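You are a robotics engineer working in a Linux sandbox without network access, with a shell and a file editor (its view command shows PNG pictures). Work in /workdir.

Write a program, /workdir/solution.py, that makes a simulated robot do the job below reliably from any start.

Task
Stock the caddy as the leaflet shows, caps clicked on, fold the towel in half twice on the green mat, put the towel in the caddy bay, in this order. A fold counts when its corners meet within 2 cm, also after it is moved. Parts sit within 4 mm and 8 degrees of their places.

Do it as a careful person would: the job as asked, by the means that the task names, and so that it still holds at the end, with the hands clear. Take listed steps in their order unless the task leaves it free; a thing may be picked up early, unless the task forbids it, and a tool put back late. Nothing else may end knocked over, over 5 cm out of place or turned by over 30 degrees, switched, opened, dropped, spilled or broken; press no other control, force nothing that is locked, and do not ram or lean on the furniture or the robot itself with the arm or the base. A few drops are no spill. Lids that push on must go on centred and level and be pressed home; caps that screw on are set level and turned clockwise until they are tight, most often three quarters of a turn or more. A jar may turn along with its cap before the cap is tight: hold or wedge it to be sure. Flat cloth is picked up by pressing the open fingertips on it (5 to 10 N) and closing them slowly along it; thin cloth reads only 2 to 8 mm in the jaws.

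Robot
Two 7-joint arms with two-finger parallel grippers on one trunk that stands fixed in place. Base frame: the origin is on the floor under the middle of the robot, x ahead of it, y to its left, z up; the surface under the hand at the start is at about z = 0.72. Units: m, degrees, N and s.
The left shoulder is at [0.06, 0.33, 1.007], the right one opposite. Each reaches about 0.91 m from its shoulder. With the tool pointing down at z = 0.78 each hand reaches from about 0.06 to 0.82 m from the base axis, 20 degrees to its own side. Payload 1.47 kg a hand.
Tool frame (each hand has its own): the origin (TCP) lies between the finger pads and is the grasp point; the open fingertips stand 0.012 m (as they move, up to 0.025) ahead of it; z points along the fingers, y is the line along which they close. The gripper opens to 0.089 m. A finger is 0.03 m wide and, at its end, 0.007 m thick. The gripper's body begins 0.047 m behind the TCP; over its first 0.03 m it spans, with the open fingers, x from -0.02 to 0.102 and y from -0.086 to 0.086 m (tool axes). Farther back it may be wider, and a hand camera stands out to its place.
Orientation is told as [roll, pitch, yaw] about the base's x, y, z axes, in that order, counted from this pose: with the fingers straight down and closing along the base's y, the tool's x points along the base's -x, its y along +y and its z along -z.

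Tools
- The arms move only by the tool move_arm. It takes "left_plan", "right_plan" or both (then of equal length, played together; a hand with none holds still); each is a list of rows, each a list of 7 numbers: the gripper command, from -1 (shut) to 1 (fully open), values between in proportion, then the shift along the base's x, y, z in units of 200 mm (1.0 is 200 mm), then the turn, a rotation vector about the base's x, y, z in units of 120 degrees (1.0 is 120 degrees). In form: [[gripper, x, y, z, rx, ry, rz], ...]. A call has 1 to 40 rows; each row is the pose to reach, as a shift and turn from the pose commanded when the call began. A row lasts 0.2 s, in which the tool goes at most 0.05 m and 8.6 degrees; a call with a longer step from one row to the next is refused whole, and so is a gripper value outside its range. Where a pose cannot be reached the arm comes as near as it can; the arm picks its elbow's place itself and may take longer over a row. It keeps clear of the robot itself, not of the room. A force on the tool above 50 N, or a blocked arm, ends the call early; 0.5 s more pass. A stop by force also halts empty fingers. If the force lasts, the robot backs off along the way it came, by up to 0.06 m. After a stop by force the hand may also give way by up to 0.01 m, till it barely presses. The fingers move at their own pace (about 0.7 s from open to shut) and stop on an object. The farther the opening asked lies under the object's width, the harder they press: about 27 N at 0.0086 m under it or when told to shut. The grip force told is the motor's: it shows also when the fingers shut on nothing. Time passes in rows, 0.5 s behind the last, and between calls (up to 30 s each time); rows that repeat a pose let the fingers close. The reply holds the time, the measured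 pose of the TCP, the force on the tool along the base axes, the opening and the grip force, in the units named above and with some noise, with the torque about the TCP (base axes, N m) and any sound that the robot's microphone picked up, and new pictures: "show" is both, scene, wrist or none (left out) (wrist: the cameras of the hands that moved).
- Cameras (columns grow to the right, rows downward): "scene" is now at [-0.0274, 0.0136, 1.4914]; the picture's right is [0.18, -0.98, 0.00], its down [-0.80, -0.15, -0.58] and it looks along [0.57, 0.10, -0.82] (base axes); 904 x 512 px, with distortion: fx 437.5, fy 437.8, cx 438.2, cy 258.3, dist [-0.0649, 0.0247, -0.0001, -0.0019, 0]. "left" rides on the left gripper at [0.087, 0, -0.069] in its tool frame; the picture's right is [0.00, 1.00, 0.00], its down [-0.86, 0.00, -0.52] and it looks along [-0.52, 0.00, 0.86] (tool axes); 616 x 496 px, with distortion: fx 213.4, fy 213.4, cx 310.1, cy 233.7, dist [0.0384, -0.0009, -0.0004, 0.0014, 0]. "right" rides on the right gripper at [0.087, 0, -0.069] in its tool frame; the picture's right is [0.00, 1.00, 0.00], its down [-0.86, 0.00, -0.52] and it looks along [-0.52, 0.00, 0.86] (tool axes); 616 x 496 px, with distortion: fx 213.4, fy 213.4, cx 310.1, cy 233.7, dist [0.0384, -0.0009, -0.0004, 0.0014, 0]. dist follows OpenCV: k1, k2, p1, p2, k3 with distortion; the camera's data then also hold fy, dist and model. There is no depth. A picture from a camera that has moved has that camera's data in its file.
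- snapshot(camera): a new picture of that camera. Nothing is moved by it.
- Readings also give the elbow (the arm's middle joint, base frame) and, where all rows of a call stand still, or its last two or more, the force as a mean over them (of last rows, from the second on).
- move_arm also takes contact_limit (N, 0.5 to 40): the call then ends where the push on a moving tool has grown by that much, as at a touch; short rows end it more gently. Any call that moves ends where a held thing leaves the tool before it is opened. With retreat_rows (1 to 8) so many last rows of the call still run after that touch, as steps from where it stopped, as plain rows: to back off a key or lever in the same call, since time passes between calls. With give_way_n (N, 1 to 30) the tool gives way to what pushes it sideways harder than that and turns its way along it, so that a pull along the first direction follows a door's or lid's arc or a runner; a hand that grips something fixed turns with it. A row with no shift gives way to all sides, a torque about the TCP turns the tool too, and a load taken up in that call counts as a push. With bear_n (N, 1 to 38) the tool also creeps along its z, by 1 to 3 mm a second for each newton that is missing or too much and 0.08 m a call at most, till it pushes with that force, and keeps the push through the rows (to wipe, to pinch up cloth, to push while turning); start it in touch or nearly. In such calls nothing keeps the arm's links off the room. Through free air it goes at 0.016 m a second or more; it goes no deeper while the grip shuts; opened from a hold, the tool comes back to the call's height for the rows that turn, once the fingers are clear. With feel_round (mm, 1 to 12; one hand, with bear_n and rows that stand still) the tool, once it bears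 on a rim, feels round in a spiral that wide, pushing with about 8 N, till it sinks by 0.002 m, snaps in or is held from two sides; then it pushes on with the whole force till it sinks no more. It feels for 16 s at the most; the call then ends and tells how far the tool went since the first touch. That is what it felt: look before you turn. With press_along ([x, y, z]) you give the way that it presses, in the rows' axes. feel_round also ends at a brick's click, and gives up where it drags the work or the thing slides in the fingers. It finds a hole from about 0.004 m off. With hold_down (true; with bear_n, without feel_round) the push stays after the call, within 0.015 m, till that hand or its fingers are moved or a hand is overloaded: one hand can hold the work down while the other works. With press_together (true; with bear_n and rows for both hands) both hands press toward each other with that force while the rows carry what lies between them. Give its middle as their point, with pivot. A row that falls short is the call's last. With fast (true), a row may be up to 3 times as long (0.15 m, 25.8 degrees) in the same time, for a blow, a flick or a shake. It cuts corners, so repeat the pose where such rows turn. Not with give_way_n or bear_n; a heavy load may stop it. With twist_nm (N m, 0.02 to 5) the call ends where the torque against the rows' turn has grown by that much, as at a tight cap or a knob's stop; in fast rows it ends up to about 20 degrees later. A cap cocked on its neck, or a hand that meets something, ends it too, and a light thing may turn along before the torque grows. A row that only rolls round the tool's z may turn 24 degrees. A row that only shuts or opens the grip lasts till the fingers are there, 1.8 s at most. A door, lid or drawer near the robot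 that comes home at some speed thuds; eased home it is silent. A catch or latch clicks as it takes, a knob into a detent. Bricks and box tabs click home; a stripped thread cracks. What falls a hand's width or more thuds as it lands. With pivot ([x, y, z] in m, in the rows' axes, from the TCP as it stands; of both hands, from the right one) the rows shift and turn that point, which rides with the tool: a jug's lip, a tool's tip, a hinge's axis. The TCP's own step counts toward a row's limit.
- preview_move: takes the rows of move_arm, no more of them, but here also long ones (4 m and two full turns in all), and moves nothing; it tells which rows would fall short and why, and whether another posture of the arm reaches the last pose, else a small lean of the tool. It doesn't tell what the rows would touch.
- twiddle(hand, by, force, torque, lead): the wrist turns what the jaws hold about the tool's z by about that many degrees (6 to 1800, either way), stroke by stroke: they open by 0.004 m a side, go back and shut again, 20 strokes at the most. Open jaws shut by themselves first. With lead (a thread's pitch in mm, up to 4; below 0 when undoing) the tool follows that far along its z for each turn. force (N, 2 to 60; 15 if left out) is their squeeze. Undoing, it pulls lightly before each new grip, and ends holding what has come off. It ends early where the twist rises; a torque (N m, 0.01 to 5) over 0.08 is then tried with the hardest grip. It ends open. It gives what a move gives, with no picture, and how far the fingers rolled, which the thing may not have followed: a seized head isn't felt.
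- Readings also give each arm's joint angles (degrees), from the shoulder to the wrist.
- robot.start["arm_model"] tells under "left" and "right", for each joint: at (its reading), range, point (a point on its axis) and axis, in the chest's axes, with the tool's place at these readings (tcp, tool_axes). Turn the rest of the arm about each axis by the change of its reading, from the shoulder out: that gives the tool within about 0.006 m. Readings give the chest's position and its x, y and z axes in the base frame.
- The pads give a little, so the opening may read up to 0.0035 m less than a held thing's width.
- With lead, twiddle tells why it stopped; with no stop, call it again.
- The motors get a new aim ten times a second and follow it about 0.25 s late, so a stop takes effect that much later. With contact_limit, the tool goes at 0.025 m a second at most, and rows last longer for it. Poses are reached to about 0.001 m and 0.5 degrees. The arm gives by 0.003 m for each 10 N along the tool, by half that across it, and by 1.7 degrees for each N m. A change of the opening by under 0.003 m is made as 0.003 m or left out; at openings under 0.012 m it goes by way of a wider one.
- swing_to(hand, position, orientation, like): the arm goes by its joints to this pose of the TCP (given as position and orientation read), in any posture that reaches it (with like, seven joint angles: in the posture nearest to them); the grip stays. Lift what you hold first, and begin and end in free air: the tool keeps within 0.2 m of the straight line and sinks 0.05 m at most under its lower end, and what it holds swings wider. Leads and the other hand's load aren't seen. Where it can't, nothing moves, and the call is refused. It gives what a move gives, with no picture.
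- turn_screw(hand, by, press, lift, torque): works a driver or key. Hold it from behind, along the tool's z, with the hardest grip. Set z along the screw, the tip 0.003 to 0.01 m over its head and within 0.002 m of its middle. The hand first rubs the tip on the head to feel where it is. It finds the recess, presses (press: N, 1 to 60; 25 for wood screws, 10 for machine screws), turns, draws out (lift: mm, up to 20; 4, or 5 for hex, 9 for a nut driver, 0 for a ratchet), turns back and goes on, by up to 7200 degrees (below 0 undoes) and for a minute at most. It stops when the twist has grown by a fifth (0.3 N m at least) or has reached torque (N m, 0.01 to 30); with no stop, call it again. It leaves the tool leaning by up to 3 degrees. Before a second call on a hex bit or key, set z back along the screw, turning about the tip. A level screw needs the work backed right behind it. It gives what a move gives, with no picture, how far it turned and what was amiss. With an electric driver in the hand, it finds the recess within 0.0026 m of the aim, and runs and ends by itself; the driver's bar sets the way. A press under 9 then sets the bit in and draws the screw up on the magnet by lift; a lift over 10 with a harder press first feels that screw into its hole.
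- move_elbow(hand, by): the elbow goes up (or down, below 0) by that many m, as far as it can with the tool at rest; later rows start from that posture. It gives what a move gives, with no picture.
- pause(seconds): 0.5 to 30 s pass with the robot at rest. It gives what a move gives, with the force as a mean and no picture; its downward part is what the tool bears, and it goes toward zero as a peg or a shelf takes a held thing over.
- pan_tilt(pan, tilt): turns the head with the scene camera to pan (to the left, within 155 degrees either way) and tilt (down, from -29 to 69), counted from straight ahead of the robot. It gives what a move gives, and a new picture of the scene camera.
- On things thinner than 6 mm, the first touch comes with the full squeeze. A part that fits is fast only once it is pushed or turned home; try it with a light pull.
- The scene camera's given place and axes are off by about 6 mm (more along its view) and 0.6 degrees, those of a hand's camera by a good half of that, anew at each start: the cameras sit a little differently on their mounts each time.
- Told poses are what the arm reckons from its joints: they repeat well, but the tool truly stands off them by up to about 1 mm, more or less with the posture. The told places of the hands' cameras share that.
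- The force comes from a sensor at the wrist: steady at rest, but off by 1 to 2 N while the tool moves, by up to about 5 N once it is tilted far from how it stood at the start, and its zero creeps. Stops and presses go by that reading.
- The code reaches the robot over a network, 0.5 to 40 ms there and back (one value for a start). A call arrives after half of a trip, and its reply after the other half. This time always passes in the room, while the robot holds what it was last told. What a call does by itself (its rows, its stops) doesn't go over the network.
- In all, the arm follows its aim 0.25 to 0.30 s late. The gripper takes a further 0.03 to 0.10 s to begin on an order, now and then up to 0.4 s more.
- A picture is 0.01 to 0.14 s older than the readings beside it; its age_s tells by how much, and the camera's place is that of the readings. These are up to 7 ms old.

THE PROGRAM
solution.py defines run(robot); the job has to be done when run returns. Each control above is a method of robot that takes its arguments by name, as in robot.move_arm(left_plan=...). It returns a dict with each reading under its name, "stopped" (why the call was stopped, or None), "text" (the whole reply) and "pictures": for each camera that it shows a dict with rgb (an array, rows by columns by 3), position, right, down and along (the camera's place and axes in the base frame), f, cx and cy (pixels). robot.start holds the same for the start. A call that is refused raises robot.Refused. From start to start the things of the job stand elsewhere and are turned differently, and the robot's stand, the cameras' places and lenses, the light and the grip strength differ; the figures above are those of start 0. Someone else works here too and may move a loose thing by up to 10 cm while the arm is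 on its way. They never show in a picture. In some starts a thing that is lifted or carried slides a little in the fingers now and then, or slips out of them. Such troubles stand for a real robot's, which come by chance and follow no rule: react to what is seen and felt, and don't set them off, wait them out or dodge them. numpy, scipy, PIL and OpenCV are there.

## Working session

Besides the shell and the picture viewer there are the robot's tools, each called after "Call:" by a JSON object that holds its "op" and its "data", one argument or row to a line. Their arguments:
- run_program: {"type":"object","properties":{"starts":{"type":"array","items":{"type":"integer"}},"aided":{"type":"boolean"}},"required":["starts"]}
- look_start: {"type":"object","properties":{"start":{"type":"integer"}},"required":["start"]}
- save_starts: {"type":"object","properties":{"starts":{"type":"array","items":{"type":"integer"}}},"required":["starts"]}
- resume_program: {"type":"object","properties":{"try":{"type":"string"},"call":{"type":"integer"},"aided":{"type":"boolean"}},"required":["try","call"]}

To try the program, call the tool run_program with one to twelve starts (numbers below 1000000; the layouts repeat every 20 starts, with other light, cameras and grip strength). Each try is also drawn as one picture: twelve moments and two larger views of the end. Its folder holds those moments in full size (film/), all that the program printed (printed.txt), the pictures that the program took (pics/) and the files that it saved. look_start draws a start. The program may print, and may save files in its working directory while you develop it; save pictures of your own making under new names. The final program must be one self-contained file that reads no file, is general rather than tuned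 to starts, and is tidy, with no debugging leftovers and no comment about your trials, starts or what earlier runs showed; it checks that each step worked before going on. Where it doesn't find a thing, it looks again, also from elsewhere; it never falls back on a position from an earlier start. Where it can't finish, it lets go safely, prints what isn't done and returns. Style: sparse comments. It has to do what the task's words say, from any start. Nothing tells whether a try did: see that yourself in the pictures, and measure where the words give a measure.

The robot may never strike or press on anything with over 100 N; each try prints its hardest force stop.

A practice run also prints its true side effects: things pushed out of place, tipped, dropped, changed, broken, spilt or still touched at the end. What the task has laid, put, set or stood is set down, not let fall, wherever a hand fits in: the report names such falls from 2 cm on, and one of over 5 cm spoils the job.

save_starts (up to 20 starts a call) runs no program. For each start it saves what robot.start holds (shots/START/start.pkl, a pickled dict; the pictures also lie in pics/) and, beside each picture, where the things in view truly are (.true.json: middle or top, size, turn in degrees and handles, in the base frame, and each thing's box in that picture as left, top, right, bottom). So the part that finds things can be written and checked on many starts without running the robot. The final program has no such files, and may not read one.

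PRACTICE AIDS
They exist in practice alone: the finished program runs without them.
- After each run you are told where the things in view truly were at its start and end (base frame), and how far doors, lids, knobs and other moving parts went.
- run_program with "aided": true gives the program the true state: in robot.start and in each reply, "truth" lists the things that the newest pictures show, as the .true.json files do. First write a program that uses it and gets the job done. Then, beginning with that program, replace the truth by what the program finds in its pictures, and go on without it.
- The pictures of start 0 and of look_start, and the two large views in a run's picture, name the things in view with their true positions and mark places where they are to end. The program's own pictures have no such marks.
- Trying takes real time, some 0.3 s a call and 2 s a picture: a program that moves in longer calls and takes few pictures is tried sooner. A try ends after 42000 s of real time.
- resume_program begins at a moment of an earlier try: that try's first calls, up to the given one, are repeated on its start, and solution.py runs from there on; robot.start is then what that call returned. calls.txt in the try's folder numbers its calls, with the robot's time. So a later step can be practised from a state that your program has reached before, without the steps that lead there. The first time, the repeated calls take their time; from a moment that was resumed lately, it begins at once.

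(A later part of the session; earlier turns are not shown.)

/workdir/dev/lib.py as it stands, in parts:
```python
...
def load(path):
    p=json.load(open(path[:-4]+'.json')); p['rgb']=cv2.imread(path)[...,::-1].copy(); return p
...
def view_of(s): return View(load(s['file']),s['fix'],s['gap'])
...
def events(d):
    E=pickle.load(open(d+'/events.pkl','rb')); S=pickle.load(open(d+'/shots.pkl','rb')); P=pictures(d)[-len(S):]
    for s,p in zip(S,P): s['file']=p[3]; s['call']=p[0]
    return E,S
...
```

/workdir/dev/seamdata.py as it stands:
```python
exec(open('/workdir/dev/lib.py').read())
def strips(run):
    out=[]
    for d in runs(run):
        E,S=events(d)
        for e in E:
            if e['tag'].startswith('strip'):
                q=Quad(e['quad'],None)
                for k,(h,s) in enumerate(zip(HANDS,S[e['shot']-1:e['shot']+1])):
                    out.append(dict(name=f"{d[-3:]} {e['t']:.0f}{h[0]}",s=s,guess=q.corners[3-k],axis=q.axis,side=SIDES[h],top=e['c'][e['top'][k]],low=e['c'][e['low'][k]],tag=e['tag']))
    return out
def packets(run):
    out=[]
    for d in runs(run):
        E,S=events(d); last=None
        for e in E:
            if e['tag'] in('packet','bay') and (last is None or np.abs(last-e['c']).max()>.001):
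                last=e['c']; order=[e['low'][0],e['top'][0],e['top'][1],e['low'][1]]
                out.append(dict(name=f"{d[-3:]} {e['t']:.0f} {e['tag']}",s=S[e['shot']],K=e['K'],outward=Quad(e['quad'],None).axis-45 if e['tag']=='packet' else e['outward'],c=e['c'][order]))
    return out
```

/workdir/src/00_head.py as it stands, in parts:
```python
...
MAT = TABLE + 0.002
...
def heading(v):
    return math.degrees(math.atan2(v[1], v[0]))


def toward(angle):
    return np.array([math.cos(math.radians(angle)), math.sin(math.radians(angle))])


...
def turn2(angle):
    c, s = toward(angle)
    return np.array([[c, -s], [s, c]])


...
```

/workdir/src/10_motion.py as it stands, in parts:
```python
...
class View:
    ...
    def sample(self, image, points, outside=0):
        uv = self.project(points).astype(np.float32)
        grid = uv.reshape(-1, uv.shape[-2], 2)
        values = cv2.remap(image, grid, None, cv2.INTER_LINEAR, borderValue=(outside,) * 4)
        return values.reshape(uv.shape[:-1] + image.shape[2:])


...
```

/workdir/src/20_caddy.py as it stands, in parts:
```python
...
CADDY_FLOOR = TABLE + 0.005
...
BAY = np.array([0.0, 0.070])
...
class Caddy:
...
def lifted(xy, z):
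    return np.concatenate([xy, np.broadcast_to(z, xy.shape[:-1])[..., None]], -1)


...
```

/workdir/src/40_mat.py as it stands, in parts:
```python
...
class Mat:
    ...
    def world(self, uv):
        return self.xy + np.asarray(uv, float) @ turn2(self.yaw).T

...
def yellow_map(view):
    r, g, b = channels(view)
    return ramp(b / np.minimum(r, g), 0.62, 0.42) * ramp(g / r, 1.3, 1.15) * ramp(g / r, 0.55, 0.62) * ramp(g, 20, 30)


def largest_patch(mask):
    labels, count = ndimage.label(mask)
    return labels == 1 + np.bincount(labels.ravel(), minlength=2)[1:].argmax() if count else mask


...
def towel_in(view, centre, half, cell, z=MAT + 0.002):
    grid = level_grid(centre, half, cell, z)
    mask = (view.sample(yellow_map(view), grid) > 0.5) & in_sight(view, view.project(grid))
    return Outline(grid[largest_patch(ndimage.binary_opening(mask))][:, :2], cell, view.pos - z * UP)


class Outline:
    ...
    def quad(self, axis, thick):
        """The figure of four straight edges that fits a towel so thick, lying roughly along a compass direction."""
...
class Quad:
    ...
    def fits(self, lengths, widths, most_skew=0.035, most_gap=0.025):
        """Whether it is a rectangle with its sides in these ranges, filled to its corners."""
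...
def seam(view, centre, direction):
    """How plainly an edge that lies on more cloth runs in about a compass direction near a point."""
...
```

```bash
cd /workdir; for d in runs/044_start* runs/04[5-8]_start*; do grep -E '^   (hem|gathered|hang|laid|released|bay) ' $d/log.txt | cut -c1-130 | sed "s/^/${d: -3} /"; done; cat dev/e46.py | head -70
```

```text
260    laid out 437.3 [271, 299, 328, 344, 427, 453] z [1, 1, 1, 8] [0.0304, 0.0304]
260    hem 561.9 [5, 16, 264, 265, 268, 269] z [23, 3, 3, 10] [0.006, 0.0068]
261    laid out 454.5 [265, 274, 295, 340, 404, 428] z [11, 1, 1, 4] [0.0301, 0.0301]
261    hem 586.6 [3, 13, 261, 262, 264, 264] z [46, 2, 1, 33] [0.0026, 0.0026]
261    gathered 654.5 [8, 28, 29, 41, 41, 61] z [23, 22, 7, 63] [0.0048, 0.0032]
261    hang 660.7 [8, 41, 43, 122, 127, 161] z [156, 152, 32, 193] [0.0048, 0.0032]
261    laid 664.5 [8, 41, 43, 67, 74, 75] z [9, 5, 34, 47] [0.0048, 0.0032]
261    released 668.4 [9, 25, 26, 92, 94, 96] z [4, 4, 34, 27] [0.0448, 0.0448]
261    bay 684.4 [10, 14, 16, 92, 96, 102] z [4, 4, 34, 12] [0.0301, 0.0]
262    laid out 688.9 [275, 283, 331, 340, 427, 445] z [1, 1, 1, 1] [0.0303, 0.0297]
262    hem 805.2 [6, 7, 260, 260, 264, 265] z [19, 1, 2, 23] [0.006, 0.0039]
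262    gathered 875.6 [8, 13, 20, 26, 38, 43] z [66, 23, 29, 42] [0.0093, 0.0081]
262    hang 881.5 [5, 24, 26, 106, 128, 128] z [197, 78, 78, 99] [0.0093, 0.0072]
262    laid 885.4 [14, 34, 34, 81, 90, 99] z [43, 12, 9, 4] [0.0093, 0.0075]
262    released 889.2 [16, 34, 35, 87, 100, 112] z [4, 16, 8, 4] [0.0453, 0.0453]
263    laid out 471.0 [271, 299, 333, 337, 437, 442] z [3, 1, 1, 1] [0.0304, 0.0296]
263    hem 606.4 [3, 8, 262, 262, 264, 264] z [17, 1, 1, 24] [0.0067, 0.0061]
263    gathered 678.0 [19, 19, 22, 25, 41, 43] z [64, 21, 42, 59] [0.008, 0.0067]
263    hang 684.3 [16, 20, 23, 23, 42, 44] z [193, 154, 176, 196] [0.008, 0.0064]
263    laid 688.1 [16, 20, 22, 24, 42, 45] z [48, 7, 29, 49] [0.008, 0.0064]
263    released 691.9 [9, 13, 13, 15, 21, 23] z [22, 4, 13, 24] [0.0451, 0.0451]
263    bay 709.4 [6, 9, 10, 12, 13, 18] z [10, 4, 5, 8] [0.0301, 0.0]
264    laid out 462.1 [264, 294, 343, 344, 438, 447] z [3, 4, 1, 1] [0.03, 0.0296]
264    hem 597.2 [2, 5, 259, 260, 261, 262] z [29, 1, 2, 29] [0.0048, 0.0028]
264    gathered 663.3 [10, 27, 34, 34, 40, 58] z [60, 9, 26, 34] [0.0092, 0.0072]
264    hang 669.9 [23, 53, 63, 163, 190, 202] z [191, 55, 72, 65] [0.0088, 0.0064]
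264    laid 674.5 [69, 82, 83, 107, 145, 164] z [42, 4, 9, 7] [0.0088, 0.0068]
264    released 680.1 [45, 84, 84, 108, 122, 153] z [8, 4, 13, 5] [0.0448, 0.0444]
265    laid out 448.0 [199, 264, 322, 322, 360, 427] z [1, 9, 3, 4] [0.0304, 0.0301]
265    laid out 593.2 [268, 290, 320, 330, 426, 430] z [5, 13, 18, 9] [0.0296, 0.0301]
265    hem 718.8 [7, 17, 261, 263, 266, 268] z [5, 51, 34, 1] [0.0035, 0.0051]
265    gathered 786.3 [8, 10, 16, 31, 39, 46] z [26, 34, 65, 20] [0.0109, 0.0029]
265    hang 792.3 [9, 9, 17, 28, 36, 44] z [160, 169, 189, 153] [0.0099, 0.0029]
265    laid 796.0 [9, 9, 18, 30, 39, 48] z [12, 21, 46, 4] [0.0091, 0.0029]
265    released 800.0 [2, 6, 8, 18, 23, 25] z [6, 10, 27, 4] [0.0451, 0.0448]
265    bay 815.8 [3, 7, 9, 10, 11, 12] z [6, 4, 12, 4] [0.0301, 0.0]
266    laid out 470.1 [268, 296, 325, 341, 420, 451] z [1, 7, 9, 11] [0.0296, 0.0299]
266    hem 594.5 [12, 49, 254, 263, 288, 295] z [4, 1, 10, 38] [0.0027, 0.0044]
266    gathered 669.9 [8, 14, 21, 23, 36, 44] z [50, 7, 15, 27] [0.0116, 0.0075]
266    hang 675.6 [18, 27, 158, 170, 180, 193] z [175, 40, 54, 155] [0.0116, 0.0068]
266    laid 679.4 [6, 28, 134, 134, 148, 148] z [34, 4, 4, 8] [0.0112, 0.0071]
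266    released 683.5 [5, 16, 140, 140, 151, 151] z [15, 4, 4, 4] [0.0452, 0.0449]
266    bay 700.6 [5, 19, 134, 134, 151, 151] z [6, 4, 4, 4] [0.0299, 0.0]
267    laid out 444.7 [201, 250, 316, 330, 376, 409] z [9, 1, 3, 2] [0.0304, 0.0296]
267    laid out 619.9 [131, 256, 321, 327, 340, 422] z [5, 23, 4, 3] [0.03, 0.0296]
268    laid out 461.7 [279, 299, 322, 348, 426, 457] z [1, 3, 1, 1] [0.0296, 0.03]
268    hem 586.0 [3, 20, 261, 262, 263, 265] z [26, 1, 3, 40] [0.0047, 0.0065]
268    gathered 654.3 [13, 14, 21, 29, 41, 48] z [62, 17, 21, 34] [0.0116, 0.0068]
268    hang 660.1 [25, 118, 121, 146, 198, 222] z [195, 7, 67, 172] [0.0112, 0.0065]
268    laid 663.9 [26, 54, 74, 85, 87, 95] z [44, 4, 19, 20] [0.0112, 0.0065]
268    released 667.8 [11, 52, 56, 106, 119, 119] z [15, 4, 18, 4] [0.0452, 0.0452]
268    bay 683.4 [6, 55, 58, 106, 121, 125] z [9, 4, 18, 4] [0.03, 0.0]
271    laid out 479.9 [261, 292, 331, 335, 428, 437] z [5, 1, 1, 1] [0.0304, 0.0301]
271    hem 612.6 [1, 2, 259, 260, 261, 262] z [28, 1, 2, 28] [0.0065, 0.0043]
271    gathered 670.8 [7, 8, 37, 41, 44, 48] z [65, 21, 28, 68] [0.0071, 0.0068]
271    hang 676.5 [8, 11, 34, 40, 43, 48] z [191, 152, 157, 200] [0.0068, 0.0059]
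271    laid 680.3 [7, 11, 33, 39, 42, 47] z [42, 4, 9, 51] [0.0068, 0.0065]
271    released 684.1 [6, 7, 15, 16, 20, 22] z [19, 4, 5, 22] [0.045, 0.0453]
271    bay 699.5 [5, 7, 9, 11, 15, 18] z [13, 4, 5, 16] [0.0301, 0.0]
273    laid out 472.9 [272, 297, 336, 342, 436, 448] z [6, 15, 1, 5] [0.0304, 0.0299]
273    hem 596.4 [5, 6, 260, 261, 262, 264] z [20, 1, 2, 25] [0.0052, 0.0035]
273    gathered 662.3 [4, 13, 17, 29, 30, 38] z [59, 21, 30, 32] [0.0067, 0.0067]
273    hang 668.1 [3, 13, 16, 28, 29, 37] z [190, 157, 161, 162] [0.0061, 0.0064]
273    laid 671.8 [3, 12, 15, 28, 29, 37] z [40, 6, 11, 12] [0.0061, 0.0064]
273    released 675.6 [5, 18, 20, 21, 24, 33] z [23, 4, 4, 5] [0.0452, 0.0452]
273    bay 689.7 [7, 14, 17, 28, 32, 33] z [14, 4, 4, 5] [0.0299, 0.0]
277    laid out 441.2 [275, 285, 333, 336, 427, 446] z [7, 8, 3, 3] [0.03, 0.0296]
277    hem 559.9 [4, 19, 262, 263, 272, 273] z [17, 1, 5, 34] [0.0068, 0.0076]
277    gathered 609.7 [6, 9, 15, 17, 24, 28] z [48, 20, 24, 32] [0.0068, 0.0112]
277    hang 615.6 [9, 16, 22, 173, 175, 189] z [175, 4, 154, 159] [0.0065, 0.0108]
277    laid 619.4 [9, 16, 23, 107, 110, 112] z [28, 3, 6, 12] [0.0065, 0.0108]
277    released 622.6 [6, 17, 18, 118, 122, 133] z [14, 8, 4, 4] [0.0456, 0.0448]
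277    bay 637.6 [7, 17, 17, 116, 119, 133] z [6, 9, 4, 5] [0.03, 0.0]

@guarded
def run(robot):
    a, H, T = resume_packet(robot)
    edge = np.array([T.K, T.K + T.quad.corners[0] - T.quad.corners[3]])
    T.gather(edge, (0.04, 0.03), (0.0045, 0.0055), 0.054, 0.016, 0.013)
    a.look('left')
    middle, line, span = T.held(); into = toward(line - 90)
    T.both([pair(middle + s * into, height, line, span, IN_LINE) for s, height in ((0.03, 0.075), (0.06, 0.125), (0.07, 0.19))], step=0.03)
    mark(T, 'up', 'left')
    mark(T, 'hang', 'scene')grep: runs/045_start268/log.txt: No such file or directory
grep: runs/046_start277/log.txt: No such file or directory
grep: runs/047_start268/log.txt: No such file or directory
```

```bash
cd /workdir/dev; cat > t53.py <<'E'
exec(open('/workdir/dev/seamdata.py').read())
def plies(view, corner, outward):
    grey, yellow = np.log(view.rgb[..., :2].astype(np.float32).mean(2) + 6), yellow_map(view)
    depths, runs, slopes = np.arange(-0.012, 0.046, 0.0005), np.linspace(-0.016, 0.016, 45), np.linspace(-0.3, 0.3, 31)
    across, insets = (depths[:, None] + slopes[:, None, None] * runs)[..., None], []
    for turn in (-45, 45):
        grid = lifted(corner - across * toward(outward + turn) - (0.028 + runs[:, None]) * toward(outward - turn), MAT + 0.004)
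        shade, inside = view.sample(grey, grid), ndimage.minimum_filter1d(view.sample(yellow, grid) > 0.5, 7, axis=1)
        steps = (np.clip(np.roll(shade, -2, 1) - np.roll(shade, 1, 1), -0.1, 0.1) * inside).mean(2)[:, :-2] + 1e-5 * np.abs(np.log(shade)).mean(2)[:, :-2]
        seams = np.argwhere((steps == ndimage.maximum_filter(steps, (2 * len(slopes), 9))) & (steps > 0.03))
        plies.all=[(round(1000*(depths[j]-.024*slopes[i])),round(1000*steps[i,j])) for i,j in sorted(seams.tolist(),key=lambda s:s[1])]
        insets.append(plies.all)
    return insets
for x in packets('044'):
    if 'bay' in x['name']: continue
    v=view_of(x['s']); K=x['K']; A=turn2(x['outward']-45)
    print(x['name'],'true insets (KP,KQ)',((K-x['c'][:,:2])@A*1000).round().astype(int).tolist(),plies(v,K,x['outward']))
for d in runs('044'):
    E,S=events(d)
    for e in E:
        if e['tag']=='hang':
            v=view_of(S[e['shot']]); l,r=e['tips']; middle=(l+r)[:2]/2; line=heading(l-r)
            along, drop = np.meshgrid(np.arange(-.12,.121,.002), np.arange(0.02, .24, .002))
            y=largest_patch(v.sample(yellow_map(v), lifted(middle + along[...,None]*toward(line), l[2] - drop)) > .5)
            print(d[-3:],(1000*(drop*y).max(0)[::6]).astype(int).tolist())
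    for e in E:
        if e['tag']=='packet':
            k=max(i for i in range(e['shot']) if S[i]['camera']=='scene'); v=view_of(S[k]); q=e['quad']
            print(d[-3:],'interior',[int(1000*seam(v,q.mean(0)-.1*toward(120)*0,a)) for a in range(0,180,36)]); break
    if any(e['tag']=='laid' for e in E):
        st=pickle.load(open(d+'/states.pkl','rb'))[-1]; cad=Caddy(*st['caddy']); v=view_of(S[-1])
        log=lambda *a: print('     ',*a[2:])
        towel_in(v,cad.world(BAY),.16,.002,CADDY_FLOOR+.002).quad(180,.008).fits((0,1),(0,1))
E
python3 t53.py
```

```text
260 591 packet true insets (KP,KQ) [[6, 0], [1, -1], [3, 5], [3, 10]] [[(4, 76)], [(6, 100), (14, 100), (28, 36)]]
261 615 packet true insets (KP,KQ) [[5, 13], [2, 14], [10, 1], [0, 28]] [[(8, 51)], [(29, 100)]]
261 637 packet true insets (KP,KQ) [[1, 24], [0, 20], [11, -1], [6, 13]] [[(3, 73)], [(14, 96)]]
262 836 packet true insets (KP,KQ) [[5, 5], [0, 1], [4, 6], [6, 7]] [[(4, 66)], [(8, 100)]]
263 637 packet true insets (KP,KQ) [[3, -1], [1, 2], [1, 1], [3, 14]] [[(2, 89)], [(16, 100), (27, 45)]]
263 659 packet true insets (KP,KQ) [[5, 7], [2, 9], [1, 0], [2, 8]] [[(3, 100)], [(9, 100), (15, 35), (19, 50)]]
264 625 packet true insets (KP,KQ) [[10, 5], [9, 3], [3, 7], [0, 14]] [[], [(3, 100), (12, 100)]]
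264 645 packet true insets (KP,KQ) [[7, 5], [7, 2], [0, 3], [4, 3]] [[(7, 56)], []]
265 750 packet true insets (KP,KQ) [[5, -1], [3, 1], [1, 1], [4, 12]] [[(0, 33)], [(3, 78), (13, 97)]]
265 769 packet true insets (KP,KQ) [[6, 5], [4, 4], [0, 1], [3, 5]] [[(1, 57)], [(4, 100)]]
266 624 packet true insets (KP,KQ) [[5, 7], [1, 14], [12, 1], [107, 154]] [[(11, 97)], []]
266 654 packet true insets (KP,KQ) [[4, 41], [1, 18], [11, 2], [8, 14]] [[(9, 90)], [(13, 68)]]
268 618 packet true insets (KP,KQ) [[3, 0], [4, 2], [5, -1], [2, 15]] [[(3, 78)], [(5, 62), (19, 100), (15, 34), (31, 36)]]
268 637 packet true insets (KP,KQ) [[1, 7], [4, 6], [4, 0], [3, 5]] [[(6, 93)], [(7, 100), (4, 41), (8, 43), (19, 47)]]
271 642 packet true insets (KP,KQ) [[2, 4], [0, 6], [5, 7], [0, 12]] [[(6, 73)], [(11, 100)]]
273 624 packet true insets (KP,KQ) [[6, 3], [1, 0], [2, 7], [8, 15]] [[(8, 78)], [(5, 100), (5, 100), (18, 100), (28, 38), (31, 38)]]
273 645 packet true insets (KP,KQ) [[9, 7], [2, 1], [1, 6], [4, 11]] [[(3, 94)], [(3, 100), (13, 100), (22, 43)]]
277 588 packet true insets (KP,KQ) [[7, 9], [5, 6], [0, 6], [10, 1]] [[(9, 85)], [(10, 55)]]
260 interior [14, 21, 11, 9, 9]
261 [0, 0, 0, 99, 113, 123, 133, 151, 171, 185, 199, 213, 221, 221, 217, 211, 205, 197, 0, 0, 0]
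261 interior [50, 20, 19, 95, 92]
      sides [0.123 0.188 0.169 0.16 ] skew 0.016 gaps [0.006 0.001 0.004 0.014] filled 1.011
262 [0, 0, 0, 45, 73, 95, 113, 131, 153, 169, 163, 147, 117, 105, 91, 0, 0, 0, 0, 0, 0]
262 interior [8, 10, 7, 6, 7]
      sides [0.193 0.205 0.09  0.148] skew 0.054 gaps [0.008 0.017 0.001 0.001] filled 1.061
263 [0, 0, 0, 121, 119, 117, 113, 109, 105, 101, 95, 93, 91, 95, 91, 83, 73, 0, 0, 0, 0]
263 interior [15, 21, 7, 8, 6]
      sides [0.106 0.187 0.156 0.169] skew 0.000 gaps [0.002 0.001 0.006 0.009] filled 1.067
264 [0, 0, 0, 33, 59, 131, 145, 151, 157, 163, 163, 147, 149, 127, 99, 55, 0, 0, 0, 0, 0]
264 interior [10, 17, 9, 25, 7]
      sides [0.181 0.2   0.089 0.169] skew 0.057 gaps [0.005 0.008 0.    0.002] filled 1.092
265 [0, 0, 89, 107, 113, 115, 117, 119, 121, 121, 121, 121, 119, 117, 115, 113, 111, 99, 0, 0, 0]
265 interior [15, 20, 10, 10, 8]
      sides [0.143 0.175 0.153 0.175] skew 0.007 gaps [0.001 0.003 0.008 0.007] filled 1.053
266 [0, 0, 0, 29, 47, 161, 163, 167, 167, 161, 151, 147, 133, 117, 63, 0, 0, 0, 0, 0, 0]
266 interior [65, 26, 26, 55, 73]
      sides [0.133 0.173 0.155 0.169] skew 0.014 gaps [0.01  0.001 0.009 0.011] filled 1.075
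268 [0, 0, 0, 0, 53, 81, 115, 227, 237, 237, 237, 237, 215, 189, 147, 57, 0, 0, 0, 0, 0]
268 interior [11, 17, 9, 9, 8]
      sides [0.156 0.185 0.135 0.167] skew 0.055 gaps [0.001 0.001 0.005 0.006] filled 1.071
271 [0, 0, 0, 85, 85, 83, 85, 85, 87, 89, 89, 89, 87, 87, 87, 87, 87, 0, 0, 0, 0]
271 interior [11, 16, 12, 9, 10]
      sides [0.134 0.177 0.125 0.172] skew 0.008 gaps [0.003 0.002 0.003 0.002] filled 1.071
273 [0, 0, 61, 69, 77, 81, 83, 83, 89, 93, 95, 99, 101, 103, 103, 105, 0, 0, 0, 0, 0]
273 interior [51, 75, 36, 98, 42]
      sides [0.135 0.171 0.13  0.165] skew 0.002 gaps [0.013 0.    0.001 0.002] filled 1.071
277 [0, 0, 0, 0, 37, 75, 121, 137, 143, 151, 159, 171, 181, 191, 197, 203, 183, 175, 177, 173, 173]
277 interior [14, 10, 8, 10, 14]
      sides [0.146 0.232 0.228 0.151] skew 0.130 gaps [0.014 0.003 0.044 0.   ] filled 1.015
```

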